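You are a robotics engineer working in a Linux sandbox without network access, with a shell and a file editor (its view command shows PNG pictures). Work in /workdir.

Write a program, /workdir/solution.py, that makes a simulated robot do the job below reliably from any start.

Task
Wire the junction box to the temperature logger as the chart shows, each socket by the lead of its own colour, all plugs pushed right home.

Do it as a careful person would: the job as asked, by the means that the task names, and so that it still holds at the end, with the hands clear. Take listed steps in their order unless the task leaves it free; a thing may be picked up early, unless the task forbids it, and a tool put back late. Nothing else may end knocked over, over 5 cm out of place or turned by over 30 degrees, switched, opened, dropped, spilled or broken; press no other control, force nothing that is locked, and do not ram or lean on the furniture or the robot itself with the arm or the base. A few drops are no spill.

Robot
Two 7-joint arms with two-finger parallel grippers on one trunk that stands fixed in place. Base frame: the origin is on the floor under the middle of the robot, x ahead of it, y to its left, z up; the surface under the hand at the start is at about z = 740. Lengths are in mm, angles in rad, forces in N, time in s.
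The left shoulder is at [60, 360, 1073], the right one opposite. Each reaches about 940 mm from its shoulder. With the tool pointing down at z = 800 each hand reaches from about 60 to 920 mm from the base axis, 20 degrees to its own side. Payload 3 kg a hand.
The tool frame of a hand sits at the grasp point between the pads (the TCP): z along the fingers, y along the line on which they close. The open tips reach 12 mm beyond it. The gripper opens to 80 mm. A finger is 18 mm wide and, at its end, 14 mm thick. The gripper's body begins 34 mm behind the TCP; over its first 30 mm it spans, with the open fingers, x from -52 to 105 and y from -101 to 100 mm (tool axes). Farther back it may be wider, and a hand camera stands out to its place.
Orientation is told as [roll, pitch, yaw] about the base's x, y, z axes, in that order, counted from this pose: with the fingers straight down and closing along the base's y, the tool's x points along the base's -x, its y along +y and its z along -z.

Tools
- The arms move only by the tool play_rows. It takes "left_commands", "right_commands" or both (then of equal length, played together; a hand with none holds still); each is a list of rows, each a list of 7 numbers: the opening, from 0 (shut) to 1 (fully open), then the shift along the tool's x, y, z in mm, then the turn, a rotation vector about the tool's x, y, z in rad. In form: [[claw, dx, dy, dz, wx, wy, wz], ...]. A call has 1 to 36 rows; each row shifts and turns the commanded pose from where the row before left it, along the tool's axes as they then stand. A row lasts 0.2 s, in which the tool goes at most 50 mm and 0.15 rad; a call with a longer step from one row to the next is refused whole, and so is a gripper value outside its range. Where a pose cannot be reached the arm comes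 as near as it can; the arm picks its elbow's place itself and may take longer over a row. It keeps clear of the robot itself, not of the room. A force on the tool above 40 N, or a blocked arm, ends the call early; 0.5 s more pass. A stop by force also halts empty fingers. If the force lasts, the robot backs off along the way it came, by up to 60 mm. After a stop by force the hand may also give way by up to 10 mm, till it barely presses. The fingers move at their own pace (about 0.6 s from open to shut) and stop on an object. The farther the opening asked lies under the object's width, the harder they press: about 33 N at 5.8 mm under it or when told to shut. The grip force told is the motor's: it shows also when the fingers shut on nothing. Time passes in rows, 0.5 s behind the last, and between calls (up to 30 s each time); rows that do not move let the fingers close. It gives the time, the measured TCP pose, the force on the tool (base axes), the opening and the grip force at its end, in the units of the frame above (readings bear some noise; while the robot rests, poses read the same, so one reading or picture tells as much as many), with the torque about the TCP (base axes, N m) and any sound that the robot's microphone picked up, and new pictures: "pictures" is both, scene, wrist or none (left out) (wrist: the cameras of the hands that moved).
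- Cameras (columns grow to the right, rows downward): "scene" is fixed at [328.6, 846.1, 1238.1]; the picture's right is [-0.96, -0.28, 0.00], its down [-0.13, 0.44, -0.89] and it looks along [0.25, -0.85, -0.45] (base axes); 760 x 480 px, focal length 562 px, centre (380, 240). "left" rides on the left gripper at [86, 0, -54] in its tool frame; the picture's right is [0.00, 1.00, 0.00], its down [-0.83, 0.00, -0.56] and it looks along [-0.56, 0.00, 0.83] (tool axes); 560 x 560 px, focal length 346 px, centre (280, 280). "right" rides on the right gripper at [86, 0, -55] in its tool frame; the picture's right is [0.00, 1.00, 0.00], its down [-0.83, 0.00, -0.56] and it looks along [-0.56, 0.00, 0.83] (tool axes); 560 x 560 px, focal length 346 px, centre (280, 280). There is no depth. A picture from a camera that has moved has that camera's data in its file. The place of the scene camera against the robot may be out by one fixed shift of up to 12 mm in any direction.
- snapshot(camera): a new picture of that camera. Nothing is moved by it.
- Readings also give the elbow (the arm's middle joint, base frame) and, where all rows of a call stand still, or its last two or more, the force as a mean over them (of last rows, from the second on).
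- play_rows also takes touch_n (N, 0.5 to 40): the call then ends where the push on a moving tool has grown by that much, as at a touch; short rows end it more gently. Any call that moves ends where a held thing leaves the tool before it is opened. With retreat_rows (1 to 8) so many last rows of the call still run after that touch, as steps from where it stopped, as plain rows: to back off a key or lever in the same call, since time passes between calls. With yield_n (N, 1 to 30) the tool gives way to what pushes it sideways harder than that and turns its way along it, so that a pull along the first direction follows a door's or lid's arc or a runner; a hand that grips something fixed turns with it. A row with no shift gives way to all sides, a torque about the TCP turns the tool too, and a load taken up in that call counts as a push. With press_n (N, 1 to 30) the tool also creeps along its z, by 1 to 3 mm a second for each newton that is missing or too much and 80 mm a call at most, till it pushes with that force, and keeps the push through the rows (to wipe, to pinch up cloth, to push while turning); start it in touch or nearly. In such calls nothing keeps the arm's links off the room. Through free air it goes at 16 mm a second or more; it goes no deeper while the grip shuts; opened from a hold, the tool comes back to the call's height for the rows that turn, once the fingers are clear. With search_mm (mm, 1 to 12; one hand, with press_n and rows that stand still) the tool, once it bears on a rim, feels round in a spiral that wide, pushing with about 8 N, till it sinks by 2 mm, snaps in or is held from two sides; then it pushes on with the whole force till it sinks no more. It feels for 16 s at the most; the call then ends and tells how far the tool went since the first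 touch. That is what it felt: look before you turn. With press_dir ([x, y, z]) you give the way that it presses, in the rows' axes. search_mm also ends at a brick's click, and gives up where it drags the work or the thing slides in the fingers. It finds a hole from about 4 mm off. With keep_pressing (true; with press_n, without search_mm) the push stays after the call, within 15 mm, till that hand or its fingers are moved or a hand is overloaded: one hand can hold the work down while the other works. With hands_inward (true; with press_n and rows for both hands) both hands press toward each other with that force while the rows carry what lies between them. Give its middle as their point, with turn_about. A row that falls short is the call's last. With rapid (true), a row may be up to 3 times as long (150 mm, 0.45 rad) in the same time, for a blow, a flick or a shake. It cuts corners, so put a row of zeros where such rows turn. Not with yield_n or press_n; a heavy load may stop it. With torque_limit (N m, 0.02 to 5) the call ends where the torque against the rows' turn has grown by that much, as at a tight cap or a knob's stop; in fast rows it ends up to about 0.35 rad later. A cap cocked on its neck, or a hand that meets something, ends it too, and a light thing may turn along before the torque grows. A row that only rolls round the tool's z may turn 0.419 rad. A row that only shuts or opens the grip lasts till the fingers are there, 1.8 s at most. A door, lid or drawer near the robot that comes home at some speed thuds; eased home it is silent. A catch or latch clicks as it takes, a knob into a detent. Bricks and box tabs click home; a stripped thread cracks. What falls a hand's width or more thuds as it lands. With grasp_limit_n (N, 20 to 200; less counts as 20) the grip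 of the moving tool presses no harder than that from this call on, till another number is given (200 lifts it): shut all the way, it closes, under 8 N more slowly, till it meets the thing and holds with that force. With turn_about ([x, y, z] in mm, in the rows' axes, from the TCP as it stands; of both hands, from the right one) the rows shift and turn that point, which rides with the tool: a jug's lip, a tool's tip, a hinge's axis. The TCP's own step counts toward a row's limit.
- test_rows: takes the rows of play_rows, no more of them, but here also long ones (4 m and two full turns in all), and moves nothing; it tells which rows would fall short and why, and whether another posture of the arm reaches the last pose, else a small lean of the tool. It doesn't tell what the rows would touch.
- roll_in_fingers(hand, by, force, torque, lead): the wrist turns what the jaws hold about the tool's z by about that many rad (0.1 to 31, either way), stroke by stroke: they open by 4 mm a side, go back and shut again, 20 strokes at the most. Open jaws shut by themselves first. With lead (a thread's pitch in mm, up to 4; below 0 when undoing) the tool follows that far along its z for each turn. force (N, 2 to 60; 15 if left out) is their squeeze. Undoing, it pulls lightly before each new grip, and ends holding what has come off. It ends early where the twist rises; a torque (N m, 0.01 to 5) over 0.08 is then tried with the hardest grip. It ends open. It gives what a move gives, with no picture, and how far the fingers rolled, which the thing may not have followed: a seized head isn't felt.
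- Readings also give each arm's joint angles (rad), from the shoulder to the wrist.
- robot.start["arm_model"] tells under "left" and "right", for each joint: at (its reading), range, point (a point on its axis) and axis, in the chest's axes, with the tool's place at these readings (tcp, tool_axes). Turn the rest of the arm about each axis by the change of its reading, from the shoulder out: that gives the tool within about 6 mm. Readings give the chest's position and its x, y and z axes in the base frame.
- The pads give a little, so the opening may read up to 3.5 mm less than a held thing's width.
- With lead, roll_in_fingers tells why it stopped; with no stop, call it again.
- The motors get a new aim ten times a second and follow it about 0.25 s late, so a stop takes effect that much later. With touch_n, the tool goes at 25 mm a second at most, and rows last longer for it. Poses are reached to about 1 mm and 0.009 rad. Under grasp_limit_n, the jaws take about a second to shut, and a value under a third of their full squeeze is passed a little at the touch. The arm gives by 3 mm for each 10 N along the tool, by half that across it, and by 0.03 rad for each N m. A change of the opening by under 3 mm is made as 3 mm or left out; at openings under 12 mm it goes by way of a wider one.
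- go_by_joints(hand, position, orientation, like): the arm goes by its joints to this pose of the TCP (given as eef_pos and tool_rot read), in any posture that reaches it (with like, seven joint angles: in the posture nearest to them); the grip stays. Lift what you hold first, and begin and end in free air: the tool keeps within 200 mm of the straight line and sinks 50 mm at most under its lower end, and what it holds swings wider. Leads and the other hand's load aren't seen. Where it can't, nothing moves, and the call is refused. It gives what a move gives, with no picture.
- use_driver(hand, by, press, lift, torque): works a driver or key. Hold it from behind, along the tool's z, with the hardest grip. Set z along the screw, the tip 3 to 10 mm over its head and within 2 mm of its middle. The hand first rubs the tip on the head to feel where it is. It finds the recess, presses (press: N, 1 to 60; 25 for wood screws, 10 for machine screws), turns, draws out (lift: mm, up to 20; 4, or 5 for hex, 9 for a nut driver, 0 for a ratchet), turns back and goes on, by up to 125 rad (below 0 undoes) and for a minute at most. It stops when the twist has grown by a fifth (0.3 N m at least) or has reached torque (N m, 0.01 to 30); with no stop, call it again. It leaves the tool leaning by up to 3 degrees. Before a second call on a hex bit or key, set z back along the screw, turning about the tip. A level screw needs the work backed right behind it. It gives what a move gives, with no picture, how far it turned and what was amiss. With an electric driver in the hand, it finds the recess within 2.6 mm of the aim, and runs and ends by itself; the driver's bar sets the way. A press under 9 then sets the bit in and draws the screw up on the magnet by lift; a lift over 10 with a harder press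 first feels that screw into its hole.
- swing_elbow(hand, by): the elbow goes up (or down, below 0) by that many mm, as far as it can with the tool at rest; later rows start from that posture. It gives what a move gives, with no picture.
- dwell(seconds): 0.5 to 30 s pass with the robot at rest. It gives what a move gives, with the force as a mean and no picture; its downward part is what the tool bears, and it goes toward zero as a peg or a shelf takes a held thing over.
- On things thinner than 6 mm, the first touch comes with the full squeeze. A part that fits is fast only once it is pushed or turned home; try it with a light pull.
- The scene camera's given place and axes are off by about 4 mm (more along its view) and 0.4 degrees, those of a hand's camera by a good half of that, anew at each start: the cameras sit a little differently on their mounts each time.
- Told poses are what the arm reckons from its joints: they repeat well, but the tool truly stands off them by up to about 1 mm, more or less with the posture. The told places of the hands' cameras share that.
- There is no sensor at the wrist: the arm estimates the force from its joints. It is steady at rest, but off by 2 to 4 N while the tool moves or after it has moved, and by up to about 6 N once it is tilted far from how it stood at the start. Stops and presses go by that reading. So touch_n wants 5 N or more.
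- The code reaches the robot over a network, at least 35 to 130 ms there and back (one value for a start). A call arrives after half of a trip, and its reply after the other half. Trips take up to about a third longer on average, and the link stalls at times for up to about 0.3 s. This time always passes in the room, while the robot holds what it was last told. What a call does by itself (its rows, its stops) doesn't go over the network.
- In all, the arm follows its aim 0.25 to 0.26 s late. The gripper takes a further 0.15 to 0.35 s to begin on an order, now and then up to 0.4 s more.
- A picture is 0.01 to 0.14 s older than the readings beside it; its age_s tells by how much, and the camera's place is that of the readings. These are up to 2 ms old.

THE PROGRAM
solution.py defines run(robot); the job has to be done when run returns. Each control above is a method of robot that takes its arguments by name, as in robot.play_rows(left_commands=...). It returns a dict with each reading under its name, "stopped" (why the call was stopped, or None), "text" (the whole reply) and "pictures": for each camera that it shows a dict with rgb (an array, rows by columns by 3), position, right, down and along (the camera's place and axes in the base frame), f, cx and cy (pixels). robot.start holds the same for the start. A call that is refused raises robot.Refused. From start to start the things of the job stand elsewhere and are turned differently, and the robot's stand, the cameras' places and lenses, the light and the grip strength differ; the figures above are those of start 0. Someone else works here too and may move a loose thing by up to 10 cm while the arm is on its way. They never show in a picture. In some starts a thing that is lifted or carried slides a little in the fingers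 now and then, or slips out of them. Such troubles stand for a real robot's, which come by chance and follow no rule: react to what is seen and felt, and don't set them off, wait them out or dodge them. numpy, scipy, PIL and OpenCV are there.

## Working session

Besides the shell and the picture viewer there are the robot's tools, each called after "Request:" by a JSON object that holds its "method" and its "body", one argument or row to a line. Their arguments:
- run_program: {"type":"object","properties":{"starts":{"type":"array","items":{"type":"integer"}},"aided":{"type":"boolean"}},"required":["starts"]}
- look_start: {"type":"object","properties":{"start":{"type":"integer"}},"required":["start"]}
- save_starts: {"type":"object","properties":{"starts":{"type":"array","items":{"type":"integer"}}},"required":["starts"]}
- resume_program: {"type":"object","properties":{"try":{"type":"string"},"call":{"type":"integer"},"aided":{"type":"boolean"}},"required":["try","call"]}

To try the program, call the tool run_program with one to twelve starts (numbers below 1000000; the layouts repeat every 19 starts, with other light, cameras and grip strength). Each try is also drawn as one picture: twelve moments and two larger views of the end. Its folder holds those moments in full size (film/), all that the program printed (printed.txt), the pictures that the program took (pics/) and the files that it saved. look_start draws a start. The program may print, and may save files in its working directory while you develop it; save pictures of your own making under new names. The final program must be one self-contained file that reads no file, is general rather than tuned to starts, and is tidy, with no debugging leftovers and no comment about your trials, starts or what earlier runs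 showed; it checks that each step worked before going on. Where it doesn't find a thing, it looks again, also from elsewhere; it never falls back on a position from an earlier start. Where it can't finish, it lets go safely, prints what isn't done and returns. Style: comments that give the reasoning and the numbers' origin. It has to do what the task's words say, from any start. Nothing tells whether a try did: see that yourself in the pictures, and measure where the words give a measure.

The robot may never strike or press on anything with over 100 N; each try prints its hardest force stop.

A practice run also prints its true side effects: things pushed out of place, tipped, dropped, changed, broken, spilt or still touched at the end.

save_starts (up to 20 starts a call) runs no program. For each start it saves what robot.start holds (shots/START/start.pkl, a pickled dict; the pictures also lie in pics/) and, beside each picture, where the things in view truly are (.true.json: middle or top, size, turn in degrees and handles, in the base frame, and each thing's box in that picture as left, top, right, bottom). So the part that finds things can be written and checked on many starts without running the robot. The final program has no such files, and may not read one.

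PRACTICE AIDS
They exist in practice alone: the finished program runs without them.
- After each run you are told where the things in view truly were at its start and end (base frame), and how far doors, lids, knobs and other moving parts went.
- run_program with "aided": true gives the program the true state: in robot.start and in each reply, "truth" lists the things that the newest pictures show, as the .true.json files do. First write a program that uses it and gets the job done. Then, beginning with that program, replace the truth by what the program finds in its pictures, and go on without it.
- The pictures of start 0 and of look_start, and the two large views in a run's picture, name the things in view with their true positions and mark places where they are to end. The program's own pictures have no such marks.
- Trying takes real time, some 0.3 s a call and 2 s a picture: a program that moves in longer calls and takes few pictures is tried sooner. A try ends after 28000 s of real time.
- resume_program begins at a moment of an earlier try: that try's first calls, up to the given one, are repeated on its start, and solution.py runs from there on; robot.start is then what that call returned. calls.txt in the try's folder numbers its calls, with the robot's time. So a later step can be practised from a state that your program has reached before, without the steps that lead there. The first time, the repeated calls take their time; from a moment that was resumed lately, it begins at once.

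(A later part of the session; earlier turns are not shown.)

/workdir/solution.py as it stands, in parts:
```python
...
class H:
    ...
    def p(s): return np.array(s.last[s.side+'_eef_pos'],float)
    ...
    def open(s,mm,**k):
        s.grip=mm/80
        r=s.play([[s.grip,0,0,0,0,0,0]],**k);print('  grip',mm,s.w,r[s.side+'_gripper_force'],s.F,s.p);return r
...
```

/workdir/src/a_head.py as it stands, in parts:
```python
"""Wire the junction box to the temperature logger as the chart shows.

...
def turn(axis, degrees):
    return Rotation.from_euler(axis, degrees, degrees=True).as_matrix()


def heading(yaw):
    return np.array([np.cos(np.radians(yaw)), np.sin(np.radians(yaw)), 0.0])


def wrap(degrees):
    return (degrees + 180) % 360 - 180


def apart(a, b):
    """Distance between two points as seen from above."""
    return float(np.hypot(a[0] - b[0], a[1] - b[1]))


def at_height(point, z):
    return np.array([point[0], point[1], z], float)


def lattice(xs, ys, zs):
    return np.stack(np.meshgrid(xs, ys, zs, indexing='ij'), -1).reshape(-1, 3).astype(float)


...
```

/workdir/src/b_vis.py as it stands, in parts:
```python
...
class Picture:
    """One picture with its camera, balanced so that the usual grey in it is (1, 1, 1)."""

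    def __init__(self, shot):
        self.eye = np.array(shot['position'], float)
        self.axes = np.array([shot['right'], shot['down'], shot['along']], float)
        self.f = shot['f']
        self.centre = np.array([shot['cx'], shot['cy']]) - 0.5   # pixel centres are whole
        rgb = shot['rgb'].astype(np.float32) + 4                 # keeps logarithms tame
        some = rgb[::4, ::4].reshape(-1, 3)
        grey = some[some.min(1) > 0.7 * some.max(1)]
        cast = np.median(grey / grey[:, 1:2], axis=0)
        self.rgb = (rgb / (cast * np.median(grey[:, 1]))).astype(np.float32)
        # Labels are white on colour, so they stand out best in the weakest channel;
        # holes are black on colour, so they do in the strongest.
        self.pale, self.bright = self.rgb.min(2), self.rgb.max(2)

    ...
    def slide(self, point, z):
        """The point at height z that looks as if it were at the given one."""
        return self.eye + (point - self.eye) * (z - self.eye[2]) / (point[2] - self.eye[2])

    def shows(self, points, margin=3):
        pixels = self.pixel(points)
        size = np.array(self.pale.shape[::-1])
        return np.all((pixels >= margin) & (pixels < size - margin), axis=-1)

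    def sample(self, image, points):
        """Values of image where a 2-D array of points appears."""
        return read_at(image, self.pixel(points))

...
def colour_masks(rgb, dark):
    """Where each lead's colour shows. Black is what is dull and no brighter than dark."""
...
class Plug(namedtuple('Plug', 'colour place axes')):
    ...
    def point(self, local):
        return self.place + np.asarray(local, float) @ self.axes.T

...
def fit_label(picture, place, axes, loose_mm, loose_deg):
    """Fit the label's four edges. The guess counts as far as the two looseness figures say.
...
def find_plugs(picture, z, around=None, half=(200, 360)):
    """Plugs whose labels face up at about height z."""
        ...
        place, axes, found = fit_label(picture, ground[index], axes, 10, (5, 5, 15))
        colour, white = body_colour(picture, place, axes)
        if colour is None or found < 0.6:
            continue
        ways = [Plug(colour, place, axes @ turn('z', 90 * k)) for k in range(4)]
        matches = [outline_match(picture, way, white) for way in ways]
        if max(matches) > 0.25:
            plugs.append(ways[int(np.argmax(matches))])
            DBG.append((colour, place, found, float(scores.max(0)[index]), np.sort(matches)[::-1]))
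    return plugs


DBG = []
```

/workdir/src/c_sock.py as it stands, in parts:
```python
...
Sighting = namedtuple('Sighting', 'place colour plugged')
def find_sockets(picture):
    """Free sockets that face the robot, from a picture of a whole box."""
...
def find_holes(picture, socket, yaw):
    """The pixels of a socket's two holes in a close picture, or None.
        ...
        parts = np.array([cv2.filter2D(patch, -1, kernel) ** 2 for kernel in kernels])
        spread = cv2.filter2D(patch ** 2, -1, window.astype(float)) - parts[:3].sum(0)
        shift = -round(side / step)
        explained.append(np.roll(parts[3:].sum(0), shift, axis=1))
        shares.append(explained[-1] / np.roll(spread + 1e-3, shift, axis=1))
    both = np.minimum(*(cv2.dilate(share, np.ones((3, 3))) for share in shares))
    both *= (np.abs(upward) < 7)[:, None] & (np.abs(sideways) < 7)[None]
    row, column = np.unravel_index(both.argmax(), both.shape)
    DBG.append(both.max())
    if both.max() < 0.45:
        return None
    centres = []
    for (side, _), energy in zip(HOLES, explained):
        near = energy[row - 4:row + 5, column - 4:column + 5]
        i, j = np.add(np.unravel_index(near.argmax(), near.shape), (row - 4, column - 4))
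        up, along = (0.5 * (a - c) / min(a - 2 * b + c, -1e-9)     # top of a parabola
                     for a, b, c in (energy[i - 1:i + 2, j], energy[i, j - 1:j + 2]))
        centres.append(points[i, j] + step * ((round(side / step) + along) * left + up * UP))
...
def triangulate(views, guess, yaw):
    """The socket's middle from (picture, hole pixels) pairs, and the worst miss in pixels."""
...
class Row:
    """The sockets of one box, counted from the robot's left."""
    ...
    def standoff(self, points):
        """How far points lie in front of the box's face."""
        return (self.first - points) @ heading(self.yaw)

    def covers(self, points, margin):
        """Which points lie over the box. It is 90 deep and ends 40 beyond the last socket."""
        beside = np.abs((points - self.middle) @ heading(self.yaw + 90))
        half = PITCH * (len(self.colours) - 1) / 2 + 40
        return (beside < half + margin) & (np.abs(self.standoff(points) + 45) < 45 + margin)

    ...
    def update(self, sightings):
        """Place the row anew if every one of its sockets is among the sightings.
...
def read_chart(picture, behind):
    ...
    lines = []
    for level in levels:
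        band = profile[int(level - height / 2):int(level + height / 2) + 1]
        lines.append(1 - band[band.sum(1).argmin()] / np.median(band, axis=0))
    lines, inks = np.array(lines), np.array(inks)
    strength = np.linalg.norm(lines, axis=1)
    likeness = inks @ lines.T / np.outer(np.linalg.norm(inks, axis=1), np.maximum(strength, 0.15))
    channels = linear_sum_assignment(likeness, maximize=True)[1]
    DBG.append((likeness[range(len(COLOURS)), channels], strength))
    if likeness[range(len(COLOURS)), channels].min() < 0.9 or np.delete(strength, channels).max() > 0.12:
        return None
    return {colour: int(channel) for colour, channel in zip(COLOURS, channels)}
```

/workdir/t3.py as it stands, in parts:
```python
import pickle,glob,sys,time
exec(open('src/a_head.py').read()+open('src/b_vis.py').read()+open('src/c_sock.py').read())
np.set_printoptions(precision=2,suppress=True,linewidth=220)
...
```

```bash
cd /workdir; python3 - <<'EOF'
import re
s=open('src/b_vis.py').read()
s=s.replace("            DBG.append((colour, place, found, float(scores.max(0)[index]), np.sort(matches)[::-1]))","            DBG.append((colour, place, found, float(scores.max(0)[index]), np.sort(matches)[::-1]))  # dbg")
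s=s.replace("\n\nDBG = []\n","DBG = []  # dbg\n")
s=s.replace("""    def __init__(self, shot):
        self.eye = np.array(shot['position'], float)""","""    def __init__(self, shot, shift=0.0):
        self.eye = np.array(shot['position'], float) + shift""")
s=s.rstrip('\n')+"\n"
s=s.replace("DBG = []  # dbg\n",'''DBG = []  # dbg


def clutter(picture, ground):
    """1 where a cord, a plug or the bare table shows on a grid, or where the picture ends."""
    rgb = picture.sample(picture.rgb, ground)
    mat = cv2.morphologyEx(cv2.medianBlur(rgb.max(2), 5), cv2.MORPH_CLOSE, np.ones((45, 45), np.uint8))
    busy = np.any(list(colour_masks(rgb, 0.55 * mat).values()), axis=0)
    return (busy | ~picture.shows(ground)).astype(np.float32)
''')
open('src/b_vis.py','w').write(s)
s=open('src/c_sock.py').read()
s=s.replace("    DBG.append(both.max())\n","    DBG.append(both.max())  # dbg\n").replace("channels], strength))\n","channels], strength))  # dbg\n").replace(".min() < 0.9 or",".min() < 0.85 or")
open('src/c_sock.py','w').write(s)
EOF
cat > src/d_hand.py <<'EOF'


# ---------------------------------------------------------------- the arms

# A hand's pose is (x, y, z, yaw, lean, roll). At (0, 0, 0) the fingers point down and the
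# camera is on the robot's side; lean tips them forward, roll to the left.
DOWN = np.diag([-1.0, 1.0, -1.0])
OPENING = 32.0          # 3.5 mm of room on each side of a plug
REACH = 690.0           # from shoulder to wrist; the arm is straight at 719
FINGER_TIPS = lattice((-9, 9), (-OPENING / 2 - 14, OPENING / 2 + 14), [12])
# The underside of the hand in tool axes: body, the block in front of it, camera.
HULL = np.vstack([lattice((-21, -10, 0, 10, 21), np.linspace(-101, 101, 102), [-34]),
                  lattice((-52, -42, -32), (-50, 0, 50), [-45]),
                  lattice(np.linspace(25, 105, 9), (-25, 25), [-34]),
                  FINGER_TIPS])


def tool_axes(pose):
    return turn('ZXY', [pose[3], pose[5], -pose[4]]) @ DOWN


def pose_of(place, axes, near_yaw):
    yaw, roll, back = Rotation.from_matrix(axes @ DOWN).as_euler('ZXY', degrees=True)
    return np.array([*place, near_yaw + wrap(yaw - near_yaw), -back, roll])


def shifted(pose, shift):
    return pose + np.r_[shift, 0, 0, 0]


def lifted(pose, z):
    return shifted(pose, max(z - pose[2], 0) * UP)


class Hand:
    """One arm, moved by absolute poses."""

    def __init__(self, robot, side):
        self.robot, self.side = robot, side
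        self.sign = 1 if side == 'left' else -1
        self.shoulder = np.array(robot.start['chest position']) + [60, 360 * self.sign, 0]
        self.rest = np.array([480.0, 480 * self.sign, 950, 0, 0, 0])
        self.opening = 80.0
        self.camera_error = np.zeros(3)     # in tool axes
        self.aim = np.zeros(6)
        self.read(robot.start)
        self.aim, self.readings = self.pose, 1

    def read(self, reply):
        self.reply = reply
        axes = Rotation.from_euler('xyz', reply[self.side + '_tool_rot']).as_matrix() @ DOWN
        self.pose = pose_of(reply[self.side + '_eef_pos'], axes, self.aim[3])
        self.force = np.array(reply[self.side + '_ft_force'], float)
        self.width = reply[self.side + '_grip_width']

    def stretch(self, pose):
        """From shoulder to wrist. That lies 207 behind the TCP and 88 off the tool's axis."""
        axis = tool_axes(pose)[:, 2]
        arm = pose[:3] - 207 * axis - self.shoulder
        along = arm @ axis
        return float(np.hypot(along, np.sqrt(arm @ arm - along ** 2) - 88))

    def reached(self, pose, spare=0.0):
        """The pose with its yaw counted as the wrist must turn to it, or None if out of reach."""
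        arm = pose[:3] - self.shoulder
        bearing = np.degrees(np.arctan2(arm[1], arm[0]))
        # The last joint goes from -209 to 119 degrees, counted outward from the arm's bearing.
        twist = wrap(self.sign * (pose[3] - bearing) + 45)
        if self.stretch(pose) > REACH - spare or abs(twist) > 164 - spare / 3:
            return None
        return np.r_[pose[:3], bearing + self.sign * (twist - 45), pose[4:]]

    def play(self, rows, **options):
        rows = [[self.opening / 80, *map(float, row)] for row in rows]
        self.read(self.robot.play_rows(**{self.side + '_commands': rows}, **options))
        return not self.reply['stopped']

    def go(self, *poses, step=40.0, free=True, **options):
        """Go straight from pose to pose. Returns False if the move ended early.

        Rows add to the robot's own hidden aim, about which the arm lands with a scatter of
        0.4 mm. So the aim is kept here and trimmed by the mean of the landings in free air.
        """
        rows, last = [], self.aim
        for pose in poses:
            change = pose - last
            count = int(max(1, np.ceil(np.linalg.norm(change[:3]) / step),
                            np.ceil(np.abs(change[3:]).sum() / 7)))      # under 0.15 rad a row
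            for k in range(count):
                here, there = last + change * k / count, last + change * (k + 1) / count
                axes = tool_axes(here)
                rows.append(np.r_[(there - here)[:3] @ axes,
                                  Rotation.from_matrix(axes.T @ tool_axes(there)).as_rotvec()])
            last = pose
        self.aim = np.array(last, float)
        went = all(self.play(rows[k:k + 36], **options) for k in range(0, len(rows), 36))
        miss = self.pose - self.aim
        log_go(self, went, miss, free)  # dbg
        if not went or (free and (np.abs(miss) > 4).any()):
            self.aim, self.readings = self.pose, 1
            return False
        if free:
            self.readings = min(self.readings + 1, 8)
            self.aim += miss / self.readings
        return True

    def travel(self, pose):
        """Go up first and down last, so as to pass 60 mm over the boxes."""
        height = BOX_TOP + 72
        if not self.go(lifted(self.aim, height), lifted(pose, height), pose):
            return self.go(lifted(self.aim, height), lifted(pose, height), pose)
        return True

    def set_opening(self, opening):
        self.opening = opening
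        self.play([np.zeros(6)])
        log('   grip', opening, self.width, self.force)  # dbg

    @property
    def holds_plug(self):
        """The pads give a little, so a plug held by its sides reads 24 to 25."""
        return self.opening == 0 and 22.5 < self.width < 26

    def picture(self):
        reply = self.robot.snapshot(camera=self.side)
        log_pic(self, reply)  # dbg
        return Picture(reply['pictures'][self.side], tool_axes(self.pose) @ self.camera_error)

    def in_tool(self, plug):
        axes = tool_axes(self.pose)
        return Plug(plug.colour, (plug.place - self.pose[:3]) @ axes, axes.T @ plug.axes)

    def pose_for(self, held, place, yaw):
        """The pose that puts a held plug's label level at this place and yaw."""
        axes = turn('z', yaw) @ held.axes.T
        return pose_of(place - axes @ held.place, axes, yaw)
EOF
cat > src/e_job.py <<'EOF'


# ---------------------------------------------------------------- the job

HOME = NOSE + PIN - DEPTH     # from a box's face to the label's middle when a plug is home
CARRY_Z = SEATED_Z + THICK + 5    # a carried label: just over the plugs that are in
LEANS = (0, 4, 8, 12)         # leaning adds reach; from 15 on the camera nears the cords


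def grip_pose(plug, yaw, lean, roll):
    """Fingers round the plug, 3 mm behind its middle, their tips just off what it lies on."""
    pose = np.array([0, 0, 0, yaw, lean, roll], float)
    axes = tool_axes(pose)
    hold = plug.place - 3 * heading(plug.yaw) - 4 * UP
    z = plug.place[2] - THICK + 0.6 - (FINGER_TIPS @ axes.T)[:, 2].min()
    return shifted(pose, hold + axes[:, 2] * (z - hold[2]) / axes[2, 2])


def label_place(socket, yaw, gap):
    """Where the label is when the pins' tips are this far in front of the socket."""
    return socket - (NOSE + PIN + gap) * heading(yaw) + THICK / 2 * UP


class Job:
    def __init__(self, robot):
        self.hands = self.left, self.right = Hand(robot, 'left'), Hand(robot, 'right')
        self.junction = Row('junction box', [None] * len(COLOURS))
        self.logger = Row('logger', ['white'] * CHANNELS)
        self.rows = self.junction, self.logger
        self.loose = []            # (plug on the mat, the picture that last showed it)
        self.working = self.hands  # the hands that are not at rest

    # ---- looking

    def use(self, hand):
        """Only one hand is over the board at a time."""
        for other in self.working:
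            if other is not hand:
                other.travel(other.rest)
        self.working = (hand,)

    def survey(self, x, y, z=MAT_Z + 225, hand=None):
        """Look down from here and take in what shows. Returns the rows seen whole."""
        pose = np.array([x, y, z, 0, 0, 0], float)
        hand = hand or min(self.hands, key=lambda hand: hand.stretch(pose))
        if hand.reached(pose) is None:
            return []
        self.use(hand)
        hand.opening = 80.0        # wide open, the fingers hide only the picture's corners
        hand.travel(pose)
        picture = hand.picture()
        plugs = find_plugs(picture, (LYING_Z + SEATED_Z) / 2)
        as_seated = [at_height(picture.slide(plug.place, SEATED_Z) + HOME * heading(plug.yaw), SOCKET_Z)
                     for plug in plugs]
        sightings = find_sockets(picture) + [Sighting(place, plug.colour, True)
                                             for plug, place in zip(plugs, as_seated) if abs(plug.yaw) < 45]
        seen = [row for row in self.rows if row.update(sightings)]
        # Seen from the front, a plug on the mat looks further from the box than any that is in.
        lying = [plug._replace(place=picture.slide(plug.place, LYING_Z))
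                 for plug, place in zip(plugs, as_seated)
                 if not any(row.covers(place, DEPTH + 3) and abs(plug.yaw - row.yaw) < 10
                            for row in self.placed_rows)]
        kept = [(plug, shown) for plug, shown in self.loose if not picture.shows(plug.place, 40)
                and not any(new.colour == plug.colour and apart(new.place, plug.place) < 25 for new in lying)]
        self.loose = [(plug, picture) for plug in lying] + kept
        log_survey(self, seen, lying)  # dbg
        return seen

    @property
    def placed_rows(self):
        return [row for row in self.rows if row.first is not None]

    def viewpoints(self):
        """Places that between them show all the table that the arms reach, the likeliest first."""
        return [(x, y, MAT_Z + 240) for x in (630, 490, 720) for y in (300, -80, 110, -280, 490)]

    def look_at(self, row):
        """Place a row anew: from in front of where it was, else from further round."""
        near = []
        if row.first is not None:
            x, y, _ = row.middle
            near = [(x - 125, y), (x - 160, y + 25, MAT_Z + 200), (x - 100, y - 25, MAT_Z + 250)]
        return any(row in self.survey(*view) for view in near + self.viewpoints())

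    def lying(self, colour):
        """A lead's loose plugs, newest sighting first, with the pictures that showed them."""
        ends = 2 - sum(seated == colour for row in self.rows for seated, _ in row.plugs.values())
        return [entry for entry in self.loose if entry[0].colour == colour][:max(ends, 0)], ends

    def find_lead(self, colour):
        """The loose plugs of a lead; looks all over the table if one is missing."""
        for view in self.viewpoints():
            found, ends = self.lying(colour)
            if len(found) == ends:
                break
            self.survey(*view)
        return self.lying(colour)[0]

    def close_look(self, hand, plug, reach=25):
        """The same plug in a picture from where the hand is, or None."""
        picture = hand.picture()
        found = [seen for seen in find_plugs(picture, plug.place[2], plug.place, (reach + 15, reach + 15))
                 if seen.colour == plug.colour and abs(wrap(seen.yaw - plug.yaw)) < 30]
        return min(found, key=lambda seen: apart(seen.place, plug.place), default=None), picture

    def calibrate(self, hand):
        """Find how far the camera sits off its told place, which may be 5 mm.

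        A label on the mat is at a known height, which gives the error along the fingers. The
        error across them turns with the hand, so two looks a quarter turn apart give that.
        """
        for plug, _ in sorted(self.loose, key=lambda entry: apart(entry[0].place, hand.rest))[:4]:
            looks = []
            for yaw in (0, 80 * hand.sign):
                pose = hand.reached(np.r_[at_height(plug.place, BOX_TOP + 15), yaw, 0, 0])
                self.use(hand)
                seen = pose is not None and hand.travel(pose) and self.close_look(hand, plug)[0]
                if seen:
                    looks.append((seen.place, tool_axes(hand.pose)))
            if len(looks) == 2:
                (first, first_axes), (second, second_axes) = looks
                error = np.linalg.solve([*(second_axes - first_axes)[:2], (first_axes + second_axes)[2] / 2],
                                        [*(first - second)[:2], LYING_Z - (first + second)[2] / 2])
                log('camera error', hand.side, error)  # dbg
                if np.abs(error).max() < 8:       # more than that, and the plug was moved
                    hand.camera_error += error
                    return

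    def read_chart(self):
        behind = (self.junction.socket(len(COLOURS) - 1) + self.logger.first) / 2 + [170, -20, 0]
        for back, side, z, lean in ((230, 0, 270, 38), (260, 20, 250, 42), (220, -20, 290, 33)):
            pose = np.array([behind[0] - back, behind[1] + side, MAT_Z + z, 0, lean, 0])
            hand = min(self.hands, key=lambda hand: hand.stretch(pose))
            self.use(hand)
            hand.opening = 80.0
            hand.travel(pose)
            channels = read_chart(hand.picture(), behind)
            log('chart', channels, DBG[-1])  # dbg
            if channels:
                return channels
        return None

    # ---- planning

    def clear(self, pose, margin=1.5):
        """Whether the hand stays off the boxes."""
        hull = pose[:3] + HULL @ tool_axes(pose).T
        low = hull[hull[:, 2] < BOX_TOP + 0.6]
        return not any(row.covers(low, margin).any() for row in self.rows)

    def inserters(self, row, index):
        """The hands that can push a plug into this socket, each with the least lean for it."""
        options = []
        for hand in self.hands:
            poses = [np.r_[row.socket(index) - 12 * heading(row.yaw) + 6 * UP, row.yaw, lean, 0] for lean in LEANS]
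            options += [(pose[4], hand.stretch(pose), hand) for pose in poses if hand.reached(pose) is not None][:1]
        return [(hand, lean) for lean, _, hand in sorted(options, key=lambda option: option[:2])]

    def square_grip(self, hand, plug, lean, spare):
        """The grip for inserting: pads flat on the plug's sides, camera behind it."""
        roll = np.degrees(np.arcsin(plug.axes[2, 1]))
        pose = hand.reached(grip_pose(plug, plug.yaw, lean, roll if abs(roll) > 2.5 else 0), spare)
        return pose if pose is not None and self.clear(pose, 1.5 + spare) else None

    def any_grip(self, hand, plug, spare):
        """A grip that will do to move a plug, as upright as can be.

        The hand is 200 wide along the line on which the fingers close. Over a plug that lies
        beside a box it must be rolled away from the box, and then only pinches the plug.
        """
        for roll in sorted(np.arange(-14, 14.1, 0.25), key=abs):
            for half_turns, lean in ((0, 0), (0, 6), (0, 12), (1, 0)):
                pose = hand.reached(grip_pose(plug, plug.yaw + 180 * half_turns, lean, roll), spare)
                if pose is not None and self.clear(pose):
                    return pose
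        return None

    def ends(self, colour):
        """Where the sleeves of a lead's plugs end."""
        seated = [row.socket(index) - (HOME + NOSE + RELIEF) * heading(row.yaw)
                  for row in self.rows for index, (there, _) in row.plugs.items() if there == colour]
        return seated + [plug.tail for plug, _ in self.lying(colour)[0]]

    def resting_place(self, hand, grip, plug, picture, takers):
        """The nearest clear spot where a plug can be put so that a taker gets a square grip.

        Returns the shift and the turn that take it there, or None.
        """
        ground = picture.ground(MAT_Z + 3, plug.place, (200, 300))
        busy = clutter(picture, ground)
        # The plug takes the first stretch of its cord along; tall things look shifted.
        own = (ground - picture.slide(plug.place - 5 * UP, MAT_Z + 3)) @ plug.axes
        busy[(np.abs(own[..., 1]) < FLANK + 7) & (np.abs(own[..., 0] + 15) < 55)] = 0
        other_end = max(self.ends(plug.colour), key=lambda end: apart(end, plug.tail))
        span = max(apart(other_end, plug.tail), LEAD - 30)
        x, y = np.mgrid[-36:37, -36:37]
        spots, options = ground[::4, ::4].reshape(-1, 3), []
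        for spin in range(-180, 181, 15):
            way = heading(plug.yaw + spin)
            along, beside = np.abs(x * way[0] + y * way[1]), np.abs(y * way[0] - x * way[1])
            # Costs in mm of way: a cord under the body tilts it, one under the rest hardly matters.
            weight = (1.5 * ((along < NOSE + 2) & (beside < FLANK + 3)) + 0.1 * ((along < 33) & (beside < 8))
                      + 0.1 * ((along < 14) & (beside < 31)))
            cost = cv2.filter2D(busy, -1, weight)[::4, ::4].ravel() + 0.3 * abs(spin)
            cost += np.linalg.norm((spots - plug.place)[:, :2], axis=1)
            fits = np.linalg.norm((spots - (NOSE + RELIEF) * way - other_end)[:, :2], axis=1) <= span
            for row in self.rows:
                fits &= ~row.covers(spots, NOSE + PIN + 6)
            options += [(cost[k], spin, k) for k in np.flatnonzero(fits & (cost < 450))]
        for cost, spin, k in sorted(options):
            there = Plug(plug.colour, at_height(spots[k], LYING_Z), turn('z', plug.yaw + spin))
            # It may settle a few degrees off when it is let go.
            if not any(all(self.square_grip(taker, there._replace(axes=there.axes @ turn('z', off)), lean, 5)
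                           is not None for off in (-6, 6)) for taker, lean in takers):
                continue
            end = np.r_[there.place + turn('z', spin) @ (grip[:3] - plug.place), grip[3] + spin, grip[4:]]
            reached = hand.reached(end)
            if reached is not None and abs(reached[3] - end[3]) < 1 and self.clear(end) and all(
                    self.clear(shifted(pose, 18 * UP)) for pose in np.linspace(grip, end, 9)):
                log('resting place', there.place, there.yaw, 'cost', cost, 'way', apart(there.place, plug.place))  # dbg
                return there
        return None

    # ---- handling

    def pick(self, hand, plug, plan):
        """Look at a plug from close by, grip it as plan(plug) says, and check the grip.

        Returns the plug in tool axes, or None with the hand empty and clear.
        """
        self.use(hand)
        hand.opening = OPENING
        if not hand.travel(shifted(plan(plug), 42 * UP)):
            return None
        seen, picture = self.close_look(hand, plug)
        if seen is None:
            log('pick: not seen')  # dbg
            return None
        log('pick: seen', seen.place, seen.yaw, 'tilt', np.degrees(seen.axes[2, :2]), 'expected', plug.place, plug.yaw)  # dbg
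        plug = seen._replace(place=picture.slide(seen.place, plug.place[2]))
        grip = plan(plug)
        if grip is None or not hand.go(shifted(grip, 16 * UP), step=20):
            return None
        hand.go(grip, step=2, free=False, touch_n=6)
        # A finger may stand on a cord (4 thick); any higher, and it stands on something else.
        if hand.pose[2] < grip[2] + 6:
            hand.set_opening(0)
            if hand.width > 26:        # a cord is caught beside the plug: grip above it
                hand.set_opening(OPENING)
                hand.go(shifted(grip, 5 * UP))
                hand.set_opening(0)
        if hand.holds_plug:
            self.loose = [entry for entry in self.loose if apart(entry[0].place, plug.place) > 20]
            return hand.in_tool(plug)
        self.let_go(hand)
        return None

    def let_go(self, hand):
        hand.set_opening(OPENING)
        hand.go(shifted(hand.aim, 40 * UP), step=15)

    def put_down(self, hand, held):
        """Lower what the hand holds onto the mat where it is, and let go."""
        if hand.width > 10:
            body = held.point(lattice((-NOSE, NOSE), (-FLANK, FLANK), [-THICK]))
            lowest = (np.vstack([body, FINGER_TIPS]) @ tool_axes(hand.aim).T)[:, 2].min()
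            down = shifted(hand.aim, (MAT_Z + 0.3 - lowest - hand.aim[2]) * UP)
            if hand.go(lifted(down, min(down[2] + 12, hand.aim[2])), step=15):
                hand.go(down, step=2, free=False, touch_n=6)
        self.let_go(hand)

    def move_aside(self, plug, picture, takers):
        """Put a plug where a hand that reaches its socket can get a square grip on it."""
        grips = [(hand, self.any_grip(hand, plug, 5)) for hand in self.hands]
        for hand, grip in sorted(((h, g) for h, g in grips if g is not None), key=lambda pair: pair[0].stretch(pair[1])):
            there = self.resting_place(hand, grip, plug, picture, takers)
            if there is None:
                continue
            log('move aside', hand.side, grip)  # dbg
            held = self.pick(hand, plug, lambda seen: self.any_grip(hand, seen, 0))
            if held is not None:
                start = hand.aim
                axes = tool_axes(start)
                spin = wrap(there.yaw - Plug(None, None, axes @ held.axes).yaw)
                end = np.r_[there.place - turn('z', spin) @ axes @ held.place, start[3] + spin, start[4:]]
                end[2] = start[2]
                hand.go(shifted(start, 18 * UP), shifted(end, 18 * UP), step=10)
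                self.put_down(hand, held)
                self.survey(there.place[0] - 20, there.place[1], MAT_Z + 200, hand)
            return True
        return False

    def insert(self, hand, held, row, index):
        """Carry a held plug to its socket, line it up and push it home."""
        socket, yaw = row.socket(index), row.yaw

        def pose_at(gap):
            return hand.pose_for(held, label_place(socket, yaw, gap), yaw)

        rise = CARRY_Z - SEATED_Z
        start = lifted(hand.aim, pose_at(0)[2] + rise)
        away = shifted(start, -max(50 - row.standoff(start[:3]), 0) * heading(yaw))   # room to turn the pins
        if not hand.go(start, away, shifted(pose_at(30), rise * UP), step=15):
            return self.put_down(hand, held)
        for _ in range(4):
            views = []
            # From 30 and 20 mm away the holes show beyond the plug at any of the leans.
            for gap in (30, 20):
                if not (hand.go(pose_at(gap), step=10) and hand.holds_plug):
                    return self.put_down(hand, held)
                axes = tool_axes(hand.pose)
                seen, picture = self.close_look(hand, Plug(held.colour, hand.pose[:3] + axes @ held.place, axes @ held.axes), 10)
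                if seen is None:
                    log('insert: plug not seen')  # dbg
                    return self.put_down(hand, held)
                held = hand.in_tool(Plug(seen.colour, *fit_label(picture, seen.place, seen.axes, 10, 15)[:2]))
                holes = find_holes(picture, socket, yaw)
                miss = None  # dbg
                if holes is not None:
                    views.append((picture, holes))
                    socket, miss = triangulate(views, socket, yaw)
                log('insert: held', held.place, pose_of([0, 0, 0], held.axes.T, 0)[3:], 'holes %.2f' % DBG[-1], 'socket', socket, socket - row.socket(index), miss)  # dbg
                if hand.reached(pose_at(-DEPTH), -15) is None or not self.clear(pose_at(-DEPTH)):
                    log('insert: bad grip')  # dbg
                    return self.put_down(hand, held)
            if not views or miss > 1:
                break
            if hand.go(pose_at(3), step=8) and self.push(hand, pose_at(0), heading(yaw), 0):
                return self.let_go(hand)
        hand.go(pose_at(20), step=5, free=False)
        return self.put_down(hand, held)

    def push(self, hand, mouth, way, depth):
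        """Push a plug on from this depth. Returns whether it is in far enough to be let go.

        mouth is the hand's pose at which the pins touch the socket. The arm is a spring of
        3 N/mm, so the aim's lead over the plug sets the force: some 6 N slide the pins in,
        some 15 N take them over the catch. Much more would shove the board along, hence the
        small steps, which end as the catch is heard.
        """
        for aim in (5, *np.arange(DEPTH + 2, DEPTH + 28, 1.5)):
            if aim < depth:
                continue
            went = hand.go(shifted(mouth, aim * way), step=2, free=False)
            depth = (hand.pose - mouth)[:3] @ way
            snapped = 'snap' in hand.reply['text']
            log('   push %.1f depth %.1f' % (aim, depth), hand.force, 'SNAP' if snapped else '')  # dbg
            if snapped or not went or depth < 2 or aim - depth > 9:
                break
        hand.go(shifted(hand.aim, ((hand.pose - hand.aim)[:3] @ way) * way), free=False)   # ease off
        return depth > 7 and hand.holds_plug

    def press_home(self, row, index, hand, lean):
        """Grip a plug that stands out of its socket and push it on."""
        colour, out = row.plugs[index]
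        plug = Plug(colour, label_place(row.socket(index), row.yaw, out - DEPTH), turn('z', row.yaw))
        if self.pick(hand, plug, lambda seen: self.square_grip(hand, seen, lean, 0)) is not None:
            way = heading(row.yaw)
            self.push(hand, shifted(hand.aim, (out - DEPTH) * way), way, DEPTH - out)
            self.let_go(hand)

    # ---- the wiring

    @staticmethod
    def is_home(colour, row, index):
        """The catch holds a plug 4 mm out or right in; the picture is good to about 1 mm."""
        there, out = row.plugs.get(index, (None, 0))
        return there == colour and out < 2

    def connect(self, colour, row, index):
        """Get a plug of this colour home in this socket, whatever state it is found in."""
        for _ in range(8):
            if not self.look_at(row) or self.is_home(colour, row, index):
                return
            log('== connect', colour, row.name, index)  # dbg
            takers = self.inserters(row, index)
            if not takers:
                return
            if index in row.plugs:
                if row.plugs[index][0] != colour:
                    return
                self.press_home(row, index, *takers[0])
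                continue
            found = self.find_lead(colour)
            if not found:
                return
            # The junction box stands on the left and gets the lead's left end.
            plug, picture = (max if row is self.junction else min)(found, key=lambda entry: entry[0].place[1])
            direct = [(hand, lean) for hand, lean in takers if self.square_grip(hand, plug, lean, 2) is not None]
            if direct:
                hand, lean = direct[0]
                log('direct', hand.side, lean)  # dbg
                held = self.pick(hand, plug, lambda seen: self.square_grip(hand, seen, lean, 0))
                if held is not None:
                    self.insert(hand, held, row, index)
            elif not self.move_aside(plug, picture, takers):
                return

    def order(self, channels):
        """All ten connections, in an order in which the cords don't get in each other's way.

        The lead nearest the boxes goes first, so that no cord is drawn over a plug that is
        still to be picked up. Of its ends, that one goes first which leaves more slack.
        """
        steps = []
        for colour in sorted(COLOURS, key=lambda colour: -np.mean([end[0] for end in self.ends(colour)] or [0])):
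            pair = [(colour, self.junction, self.junction.colours.index(colour)),
                    (colour, self.logger, channels[colour])]
            ends = sorted(self.ends(colour), key=lambda end: end[1])
            if ends and (apart(self.junction.socket(pair[0][2]), ends[0])
                         > apart(self.logger.socket(pair[1][2]), ends[-1])):
                pair.reverse()
            steps += pair
        return steps

    def wire(self):
        """Do the job. Returns what is left undone."""
        for row in self.rows:
            if row.first is None and not self.look_at(row):
                return [f'the {row.name} was not found']
        for hand in self.hands[::-1]:
            self.calibrate(hand)
        channels = self.read_chart()
        if channels is None:
            return ['the chart could not be read']
        for colour in COLOURS:
            self.find_lead(colour)
        steps = left = self.order(channels)
        # Later work may disturb earlier work, so each round ends with a look at both boxes.
        for _ in range(3):
            for step in left:
                self.connect(*step)
            seen = [row for row in self.rows if self.look_at(row)]
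            left = [step for step in steps if step[1] not in seen or not self.is_home(*step)]
            if not left:
                break
        return [f'{colour} is not home in socket {index + 1} of the {row.name}' for colour, row, index in left]


def run(robot):
    job = Job(robot)
    try:
        undone = job.wire()
    except robot.Refused as refusal:
        undone = [f'a move was refused: {refusal}']
    for hand in job.working:
        if hand.opening == 0:
            job.let_go(hand)
        hand.travel(hand.rest)
    print('Not done: ' + '; '.join(undone) if undone else 'All ten plugs are home.')
EOF
cat > src/z_dev.py <<'EOF'


import pickle as _pk, traceback as _tb
np.set_printoptions(precision=2, suppress=True, linewidth=220)
_LOG = []; _N = [0]; _T = [0]; _TR = {}; _SUM = []
def log(*a):
    s = ' '.join(('%.2f' % x if isinstance(x, float) else str(x)) for x in a)
    _LOG.append('%6.1f %s' % (_T[0], s))
    if any(k in s for k in ('not seen', 'bad grip', 'STOP', 'MISSED')): _SUM.append(_LOG[-1][:150])
def log_go(h, went, miss, free):
    _T[0] = h.reply['time_s']
    extra = [l for l in h.reply['text'].split('\n') if not l.startswith(('left', 'right', 'time_s', 'chest', 'stopped in', 'stops so'))]
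    bad = went and free and (np.abs(miss) > 4).any()
    log('     go', h.side, 'STOP ' + str(h.reply['stopped'])[:90] if not went else ('MISSED' if bad else ''), h.aim, 'miss', miss, 'F', h.force, 'w', h.width, 'str %.0f' % h.stretch(h.aim), 'q7 %.0f' % np.degrees(h.reply[h.side + '_joint angles'][6]), extra or '')
def log_pic(h, r):
    _N[0] += 1; _T[0] = r.get('time_s', _T[0])
    d = dict(r['pictures'][h.side]); d.update(p=h.pose[:3], R=tool_axes(h.pose), truth=r.get('truth'), w=h.width, side=h.side, err=h.camera_error.copy())
    d['rgb'] = cv2.imencode('.png', d['rgb'])[1]
    _pk.dump(d, open('p%03d.pkl' % _N[0], 'wb')); log('  pic', _N[0], h.side)
def log_survey(j, seen, lying):
    for r in seen: log('  row', r.name, r.first, r.yaw, {k: (c, round(o, 1)) for k, (c, o) in r.plugs.items()})
    log('  lying', '; '.join('%s %.0f,%.0f/%.0f' % (p.colour, *p.place[:2], p.yaw) for p in lying))
_run = run
def run(robot):
    try: _run(robot)
    except Exception: _SUM.append(_tb.format_exc()[-900:])
    finally:
        open('log.txt', 'w').write('\n'.join(_LOG) + '\n')
    n = lambda k: sum(k in l for l in _LOG)
    print('pics', _N[0], 'connect', n('== connect'), 'aside', n('move aside'), 'tries', n('push 5.0'), 'snaps', n('SNAP'))
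    print('\n'.join(_SUM[-6:]))
EOF
cat > build.py <<'EOF'
import sys,re
src=''.join(open(f'/workdir/src/{n}.py').read() for n in ('a_head','b_vis','c_sock','d_hand','e_job'))
if len(sys.argv)>1 and sys.argv[1]=='final':
    src=''.join(l for l in src.splitlines(True) if not l.rstrip().endswith('# dbg'))
else:
    src+=open('/workdir/src/z_dev.py').read()
    for extra in sys.argv[1:]: src+=open(extra).read()
open('/workdir/solution.py','w').write(src)
compile(src,'s','exec');print(len(src.splitlines()),'lines')
EOF
python3 build.py
cat > t7.py <<'EOF'
import pickle,time
exec(open('solution.py').read())
class Rb: pass
for st in (9,8,6,4,2):
    rb=Rb();rb.start=pickle.load(open('shots/9/start.pkl','rb'))
    j=Job(rb)
    for side in ('left','right'):
        c=pickle.load(open(f'runs/005_start{st}/survey_{side}.pkl','rb')) if st!=4 else None
        if c is None: break
        h=j.left
        h.picture=lambda:Picture(c);h.travel=lambda p:True;j.use=lambda h:None
        j.survey(500,300,hand=h)
    if c is None: continue
    print('start',st)
    steps=j.order(dict(green=1,pink=0,orange=3,purple=2,black=5))
    for colour,row,index in steps:
        tk=j.inserters(row,index);found=j.lying(colour)[0]
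        plug,pic=(max if row is j.junction else min)(found,key=lambda e:e[0].place[1])
        direct=[(h.side,l) for h,l in tk if j.square_grip(h,plug,l,2) is not None]
        print(' ',colour,row.name,index,[(h.side,int(l)) for h,l in tk],'direct',direct,end=' ')
        if not direct:
            t0=time.time()
            for h in j.hands:
                g=j.any_grip(h,plug,5)
                if g is not None:
                    t=j.resting_place(h,g,plug,pic,tk);print(h.side,g,'->',_LOG[-1][7:] if t else None,'%.1fs'%(time.time()-t0),end=' ')
        print()
EOF
python3 t7.py
```

```text
1149 lines
start 9
  pink logger 0 [('left', 0), ('right', 0)] direct [] right [ 662.1  -252.54  767.27   89.53    0.     -9.25] -> resting place [ 555.42 -243.55  763.  ] -90.47 cost 144.16463 way 108.66 2.3s 
  pink junction box 1 [('left', 0)] direct [] left [664.68 342.07 767.27  89.85   0.    -9.25] -> resting place [646.04 305.07 763.  ] -0.15 cost 81.32136 way 44.72 1.9s 
  black junction box 4 [('left', 0)] direct [] left [627.18 405.91 765.79  89.98   0.    -6.25] -> resting place [627.92 392.91 763.  ] 29.98 cost 34.0 way 16.00 1.5s 
  black logger 5 [('right', 0)] direct [] left [ 624.76 -187.53  767.04  -89.96    6.      7.  ] -> resting place [ 625.75 -175.38  763.  ] -29.96 cost 34.0 way 16.00 0.9s right [ 625.   -188.38  765.79   90.04    0.     -6.25] -> resting place [ 609.75 -175.38  763.  ] -44.96 cost 49.32742 way 22.63 1.8s 
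  green logger 1 [('right', 0), ('left', 0)] direct [('right', np.float64(0.0))] 
  green junction box 0 [('left', 0)] direct [('left', np.float64(0.0))] 
  purple junction box 3 [('left', 0)] direct [('left', np.float64(0.0))] 
  purple logger 2 [('right', 0), ('left', 0)] direct [('right', np.float64(0.0)), ('left', np.float64(0.0))] 
  orange logger 3 [('right', 0)] direct [('right', np.float64(0.0))] 
  orange junction box 2 [('left', 0)] direct [('left', np.float64(0.0))] 
start 8
  pink logger 0 [('left', 0)] direct [] right [ 762.59 -156.25  767.15   89.83    0.     -9.  ] -> resting place [ 643.87 -135.26  763.  ] -90.17 cost 168.67647 way 122.38 1.8s 
  pink junction box 1 [('left', 0)] direct [] left [760.61 438.99 767.27  90.24   0.    -9.25] -> resting place [741.94 401.99 763.  ] 0.24 cost 79.82136 way 44.72 1.2s 
  black junction box 4 [('left', 0)] direct [] left [723.67 502.83 765.79  89.89   0.    -6.25] -> resting place [720.42 489.83 763.  ] 29.89 cost 34.89242 way 16.49 0.8s 
  black logger 5 [('right', 0)] direct [] left [724.03 -89.12 768.13 -89.82  12.     7.75] -> resting place [725.29 -78.08 763.  ] -29.82 cost 34.0 way 16.00 0.8s right [724.53 -91.08 765.79  90.18   0.    -6.25] -> resting place [709.29 -78.08 763.  ] -44.82 cost 47.02742 way 22.63 1.7s 
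  green logger 1 [('left', 8)] direct [] left [ 685.21 -154.09  768.61  -90.08   12.      8.75] -> resting place [ 666.68 -147.16  763.  ] -60.08 cost 32.623806 way 23.32 0.8s right [ 686.69 -156.16  762.6   -90.08    0.      0.  ] -> resting place [ 666.68 -147.16  763.  ] -60.08 cost 32.623806 way 23.32 1.6s 
  green junction box 0 [('left', 0)] direct [('left', np.float64(0.0))] 
  purple junction box 3 [('left', 0)] direct [('left', np.float64(0.0))] 
  purple logger 2 [] direct [] left [648.02 -91.01 762.6  -90.14   0.     0.  ] -> None 1.3s right [648.02 -91.01 762.6  -90.14   0.     0.  ] -> None 2.6s 
  orange logger 3 [('right', 12)] direct [('right', np.float64(12.0))] 
  orange junction box 2 [('left', 0)] direct [('left', np.float64(0.0))] 
start 6
  pink logger 0 [('left', 12)] direct [] right [ 763.8  -255.46  767.15   89.76    0.     -9.  ] -> resting place [ 669.08 -118.46  763.  ] -90.24 cost 196.05276 way 169.75 1.9s 
  pink junction box 1 [('left', 0)] direct [] left [765.06 340.55 767.15  90.06   0.    -9.  ] -> resting place [746.35 303.55 763.  ] 0.06 cost 78.32136 way 44.72 1.7s 
  black junction box 4 [('left', 0)] direct [] left [726.84 405.05 765.79  88.98   0.    -6.25] -> resting place [699.64 404.04 763.  ] 88.98 cost 28.484272 way 28.28 0.9s 
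  black logger 5 [('right', 0)] direct [] right [ 725.74 -190.74  765.79   90.23    0.     -6.25] -> resting place [ 710.5  -173.74  763.  ] -44.77 cost 49.812496 way 25.61 1.7s 
  green logger 1 [] direct [] right [ 688.09 -255.74  762.6   -89.65    0.      0.  ] -> None 2.5s 
  green junction box 0 [('left', 0)] direct [('left', np.float64(0.0))] 
  purple junction box 3 [('left', 0)] direct [('left', np.float64(0.0))] 
  purple logger 2 [('right', 8)] direct [('right', np.float64(8.0))] 
  orange logger 3 [('right', 0)] direct [('right', np.float64(0.0))] 
  orange junction box 2 [('left', 0)] direct [('left', np.float64(0.0))] 
start 2
  pink logger 0 [('right', 0), ('left', 0)] direct [] right [ 655.27 -282.49  767.27   90.69    0.     -9.25] -> resting place [ 552.65 -273.47  763.  ] -89.31 cost 143.09003 way 104.69 1.0s 
  pink junction box 1 [('left', 0)] direct [] left [646.87 304.58 767.27  90.54   0.    -9.25] -> resting place [628.19 263.59 763.  ] 0.54 cost 83.232185 way 48.33 0.9s 
  black junction box 4 [('left', 0), ('right', 8)] direct [] left [609.42 367.24 765.79  90.36   0.    -6.25] -> resting place [606.15 354.25 763.  ] 30.36 cost 34.492424 way 16.49 0.8s 
  black logger 5 [('right', 0)] direct [] left [ 617.12 -218.27  768.25  -89.36   12.      8.  ] -> resting place [ 614.47 -207.24  763.  ] -29.36 cost 34.492424 way 16.49 0.7s right [ 617.7  -220.25  765.79   90.64    0.     -6.25] -> resting place [ 598.47 -195.24  763.  ] -44.36 cost 103.6093 way 34.41 1.8s 
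  green logger 1 [('right', 0), ('left', 0)] direct [('right', np.float64(0.0))] 
  green junction box 0 [('left', 0)] direct [('left', np.float64(0.0))] 
  purple junction box 3 [('left', 0)] direct [('left', np.float64(0.0))] 
  purple logger 2 [('right', 0), ('left', 4)] direct [('right', np.float64(0.0)), ('left', np.float64(4.0))] 
  orange logger 3 [('right', 0)] direct [('right', np.float64(0.0))] 
  orange junction box 2 [('left', 0)] direct [('left', np.float64(0.0))] 
```

```bash
cd /workdir; python3 - <<'EOF'
s=open('src/e_job.py').read()
a=s.index("        options = []\n        for hand in self.hands:\n            poses =");b=s.index("    def square_grip")
s=s[:a]+'''        options = []
        for hand in self.hands:
            for lean in LEANS:
                pose = np.r_[row.socket(index) - 15 * heading(row.yaw) + 6 * UP, row.yaw, lean, 0]
                if hand.reached(pose) is not None:
                    # Upright is best, but better to lean than to work with a straight arm.
                    options.append((lean + 0.6 * max(hand.stretch(pose) - 685, 0) + hand.stretch(pose) / 1e3, hand, lean))
        leans = {}
        for _, hand, lean in sorted(options, key=lambda option: option[0]):
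            leans.setdefault(hand, lean)
        return list(leans.items())

'''+s[b:]
a=s.index("        for roll in sorted(np.arange(-14");b=s.index("    def ends(")
s=s[:a]+'''        tilts = lattice((0, 180), (0, 6, 12), np.arange(-14, 14.1, 0.25))
        for reverse, lean, roll in sorted(tilts, key=lambda tilt: np.abs(tilt) @ (1 / 45, 0.2, 1)):
            pose = hand.reached(grip_pose(plug, plug.yaw + reverse, lean, roll), spare)
            if pose is not None and self.clear(pose):
                return pose
        return None

'''+s[b:]
s=s.replace("LEANS = (0, 4, 8, 12)   ","LEANS = range(0, 15, 2) ")
s=s.replace("hand.reached(pose_at(-DEPTH), -15)","hand.reached(pose_at(-DEPTH), -4)")
open('src/e_job.py','w').write(s)
s=open('src/d_hand.py').read()
s=s.replace("REACH = 690.0 ","REACH = 712.0 ")
open('src/d_hand.py','w').write(s)
EOF
python3 build.py; wc -l src/*; python3 t7.py | grep -v "direct \[(" | cut -c1-330
```

```text
1155 lines
   71 src/a_head.py
  210 src/b_vis.py
  251 src/c_sock.py
  136 src/d_hand.py
  456 src/e_job.py
   31 src/z_dev.py
 1155 total
start 9
  pink logger 0 [('left', 0), ('right', 0)] direct [] right [ 662.1  -252.54  767.27  -90.47    0.      9.25] -> resting place [ 623.42 -235.55  763.  ] -30.47 cost 87.921364 way 44.72 1.1s 
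  pink junction box 1 [('left', 0)] direct [] left [664.68 342.07 767.27  89.85   0.    -9.25] -> resting place [646.04 305.07 763.  ] -0.15 cost 81.32136 way 44.72 1.0s 
  black junction box 4 [('left', 0), ('right', 14)] direct [] left [627.18 405.91 765.79  89.98   0.    -6.25] -> resting place [627.92 392.91 763.  ] 29.98 cost 34.0 way 16.00 0.8s 
  black logger 5 [('right', 0)] direct [] left [ 625.   -188.38  765.79  -89.96    0.      6.25] -> resting place [ 625.75 -175.38  763.  ] -29.96 cost 34.0 way 16.00 0.7s right [ 625.   -188.38  765.79  -89.96    0.      6.25] -> resting place [ 625.75 -175.38  763.  ] -29.96 cost 34.0 way 16.00 1.5s 
start 8
  pink logger 0 [('left', 0)] direct [] right [ 762.59 -156.25  767.15  -90.17    0.      9.  ] -> resting place [ 651.87 -139.26  763.  ] -60.17 cost 138.9717 way 113.77 0.9s 
  pink junction box 1 [('left', 0)] direct [] left [760.61 438.99 767.27  90.24   0.    -9.25] -> resting place [741.94 401.99 763.  ] 0.24 cost 79.82136 way 44.72 1.0s 
  black junction box 4 [('left', 0)] direct [] left [723.67 502.83 765.79  89.89   0.    -6.25] -> resting place [720.42 489.83 763.  ] 29.89 cost 34.89242 way 16.49 0.8s 
  black logger 5 [('right', 0)] direct [] left [724.53 -91.08 765.79 -89.82   0.     6.25] -> resting place [721.29 -78.08 763.  ] -29.82 cost 34.492424 way 16.49 0.7s right [724.53 -91.08 765.79 -89.82   0.     6.25] -> resting place [725.29 -78.08 763.  ] -29.82 cost 34.0 way 16.00 1.4s 
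  green logger 1 [('left', 6)] direct [] left [ 686.66 -155.02  764.34  -90.08   12.      0.25] -> resting place [ 674.68 -151.16  763.  ] -90.08 cost 14.422205 way 14.42 0.6s right [ 686.69 -156.16  762.6   -90.08    0.      0.  ] -> resting place [ 674.68 -151.16  763.  ] -90.08 cost 14.422205 way 14.42 1.2s 
start 6
  pink logger 0 [('left', 12), ('right', 14)] direct [] right [ 763.8  -255.46  767.15  -90.24    0.      9.  ] -> resting place [ 757.08 -234.46  763.  ] -15.24 cost 47.79822 way 25.30 0.9s 
  pink junction box 1 [('left', 0)] direct [] left [765.06 340.55 767.15  90.06   0.    -9.  ] -> resting place [746.35 303.55 763.  ] 0.06 cost 78.32136 way 44.72 0.9s 
  black junction box 4 [('left', 0)] direct [] left [726.84 405.05 765.79  88.98   0.    -6.25] -> resting place [699.64 404.04 763.  ] 88.98 cost 28.484272 way 28.28 0.8s 
  black logger 5 [('right', 0)] direct [] right [ 725.74 -190.74  765.79  -89.77    0.      6.25] -> resting place [ 726.5  -177.74  763.  ] -29.77 cost 34.0 way 16.00 0.8s 
start 2
  pink logger 0 [('right', 0), ('left', 0)] direct [] right [ 655.27 -282.49  767.27  -89.31    0.      9.25] -> resting place [ 616.65 -265.47  763.  ] -29.31 cost 92.22136 way 44.72 1.1s 
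  pink junction box 1 [('left', 0)] direct [] left [646.87 304.58 767.27  90.54   0.    -9.25] -> resting place [628.19 263.59 763.  ] 0.54 cost 83.232185 way 48.33 1.0s 
  black junction box 4 [('left', 0), ('right', 8)] direct [] left [609.42 367.24 765.79  90.36   0.    -6.25] -> resting place [606.15 354.25 763.  ] 30.36 cost 34.492424 way 16.49 0.8s 
  black logger 5 [('right', 0)] direct [] left [ 617.41 -220.25  766.54  -89.36    0.      7.75] -> resting place [ 614.47 -199.24  763.  ] -29.36 cost 42.33105 way 24.33 0.8s right [ 617.7  -220.25  765.79  -89.36    0.      6.25] -> resting place [ 614.47 -207.24  763.  ] -29.36 cost 34.492424 way 16.49 1.5s 
```

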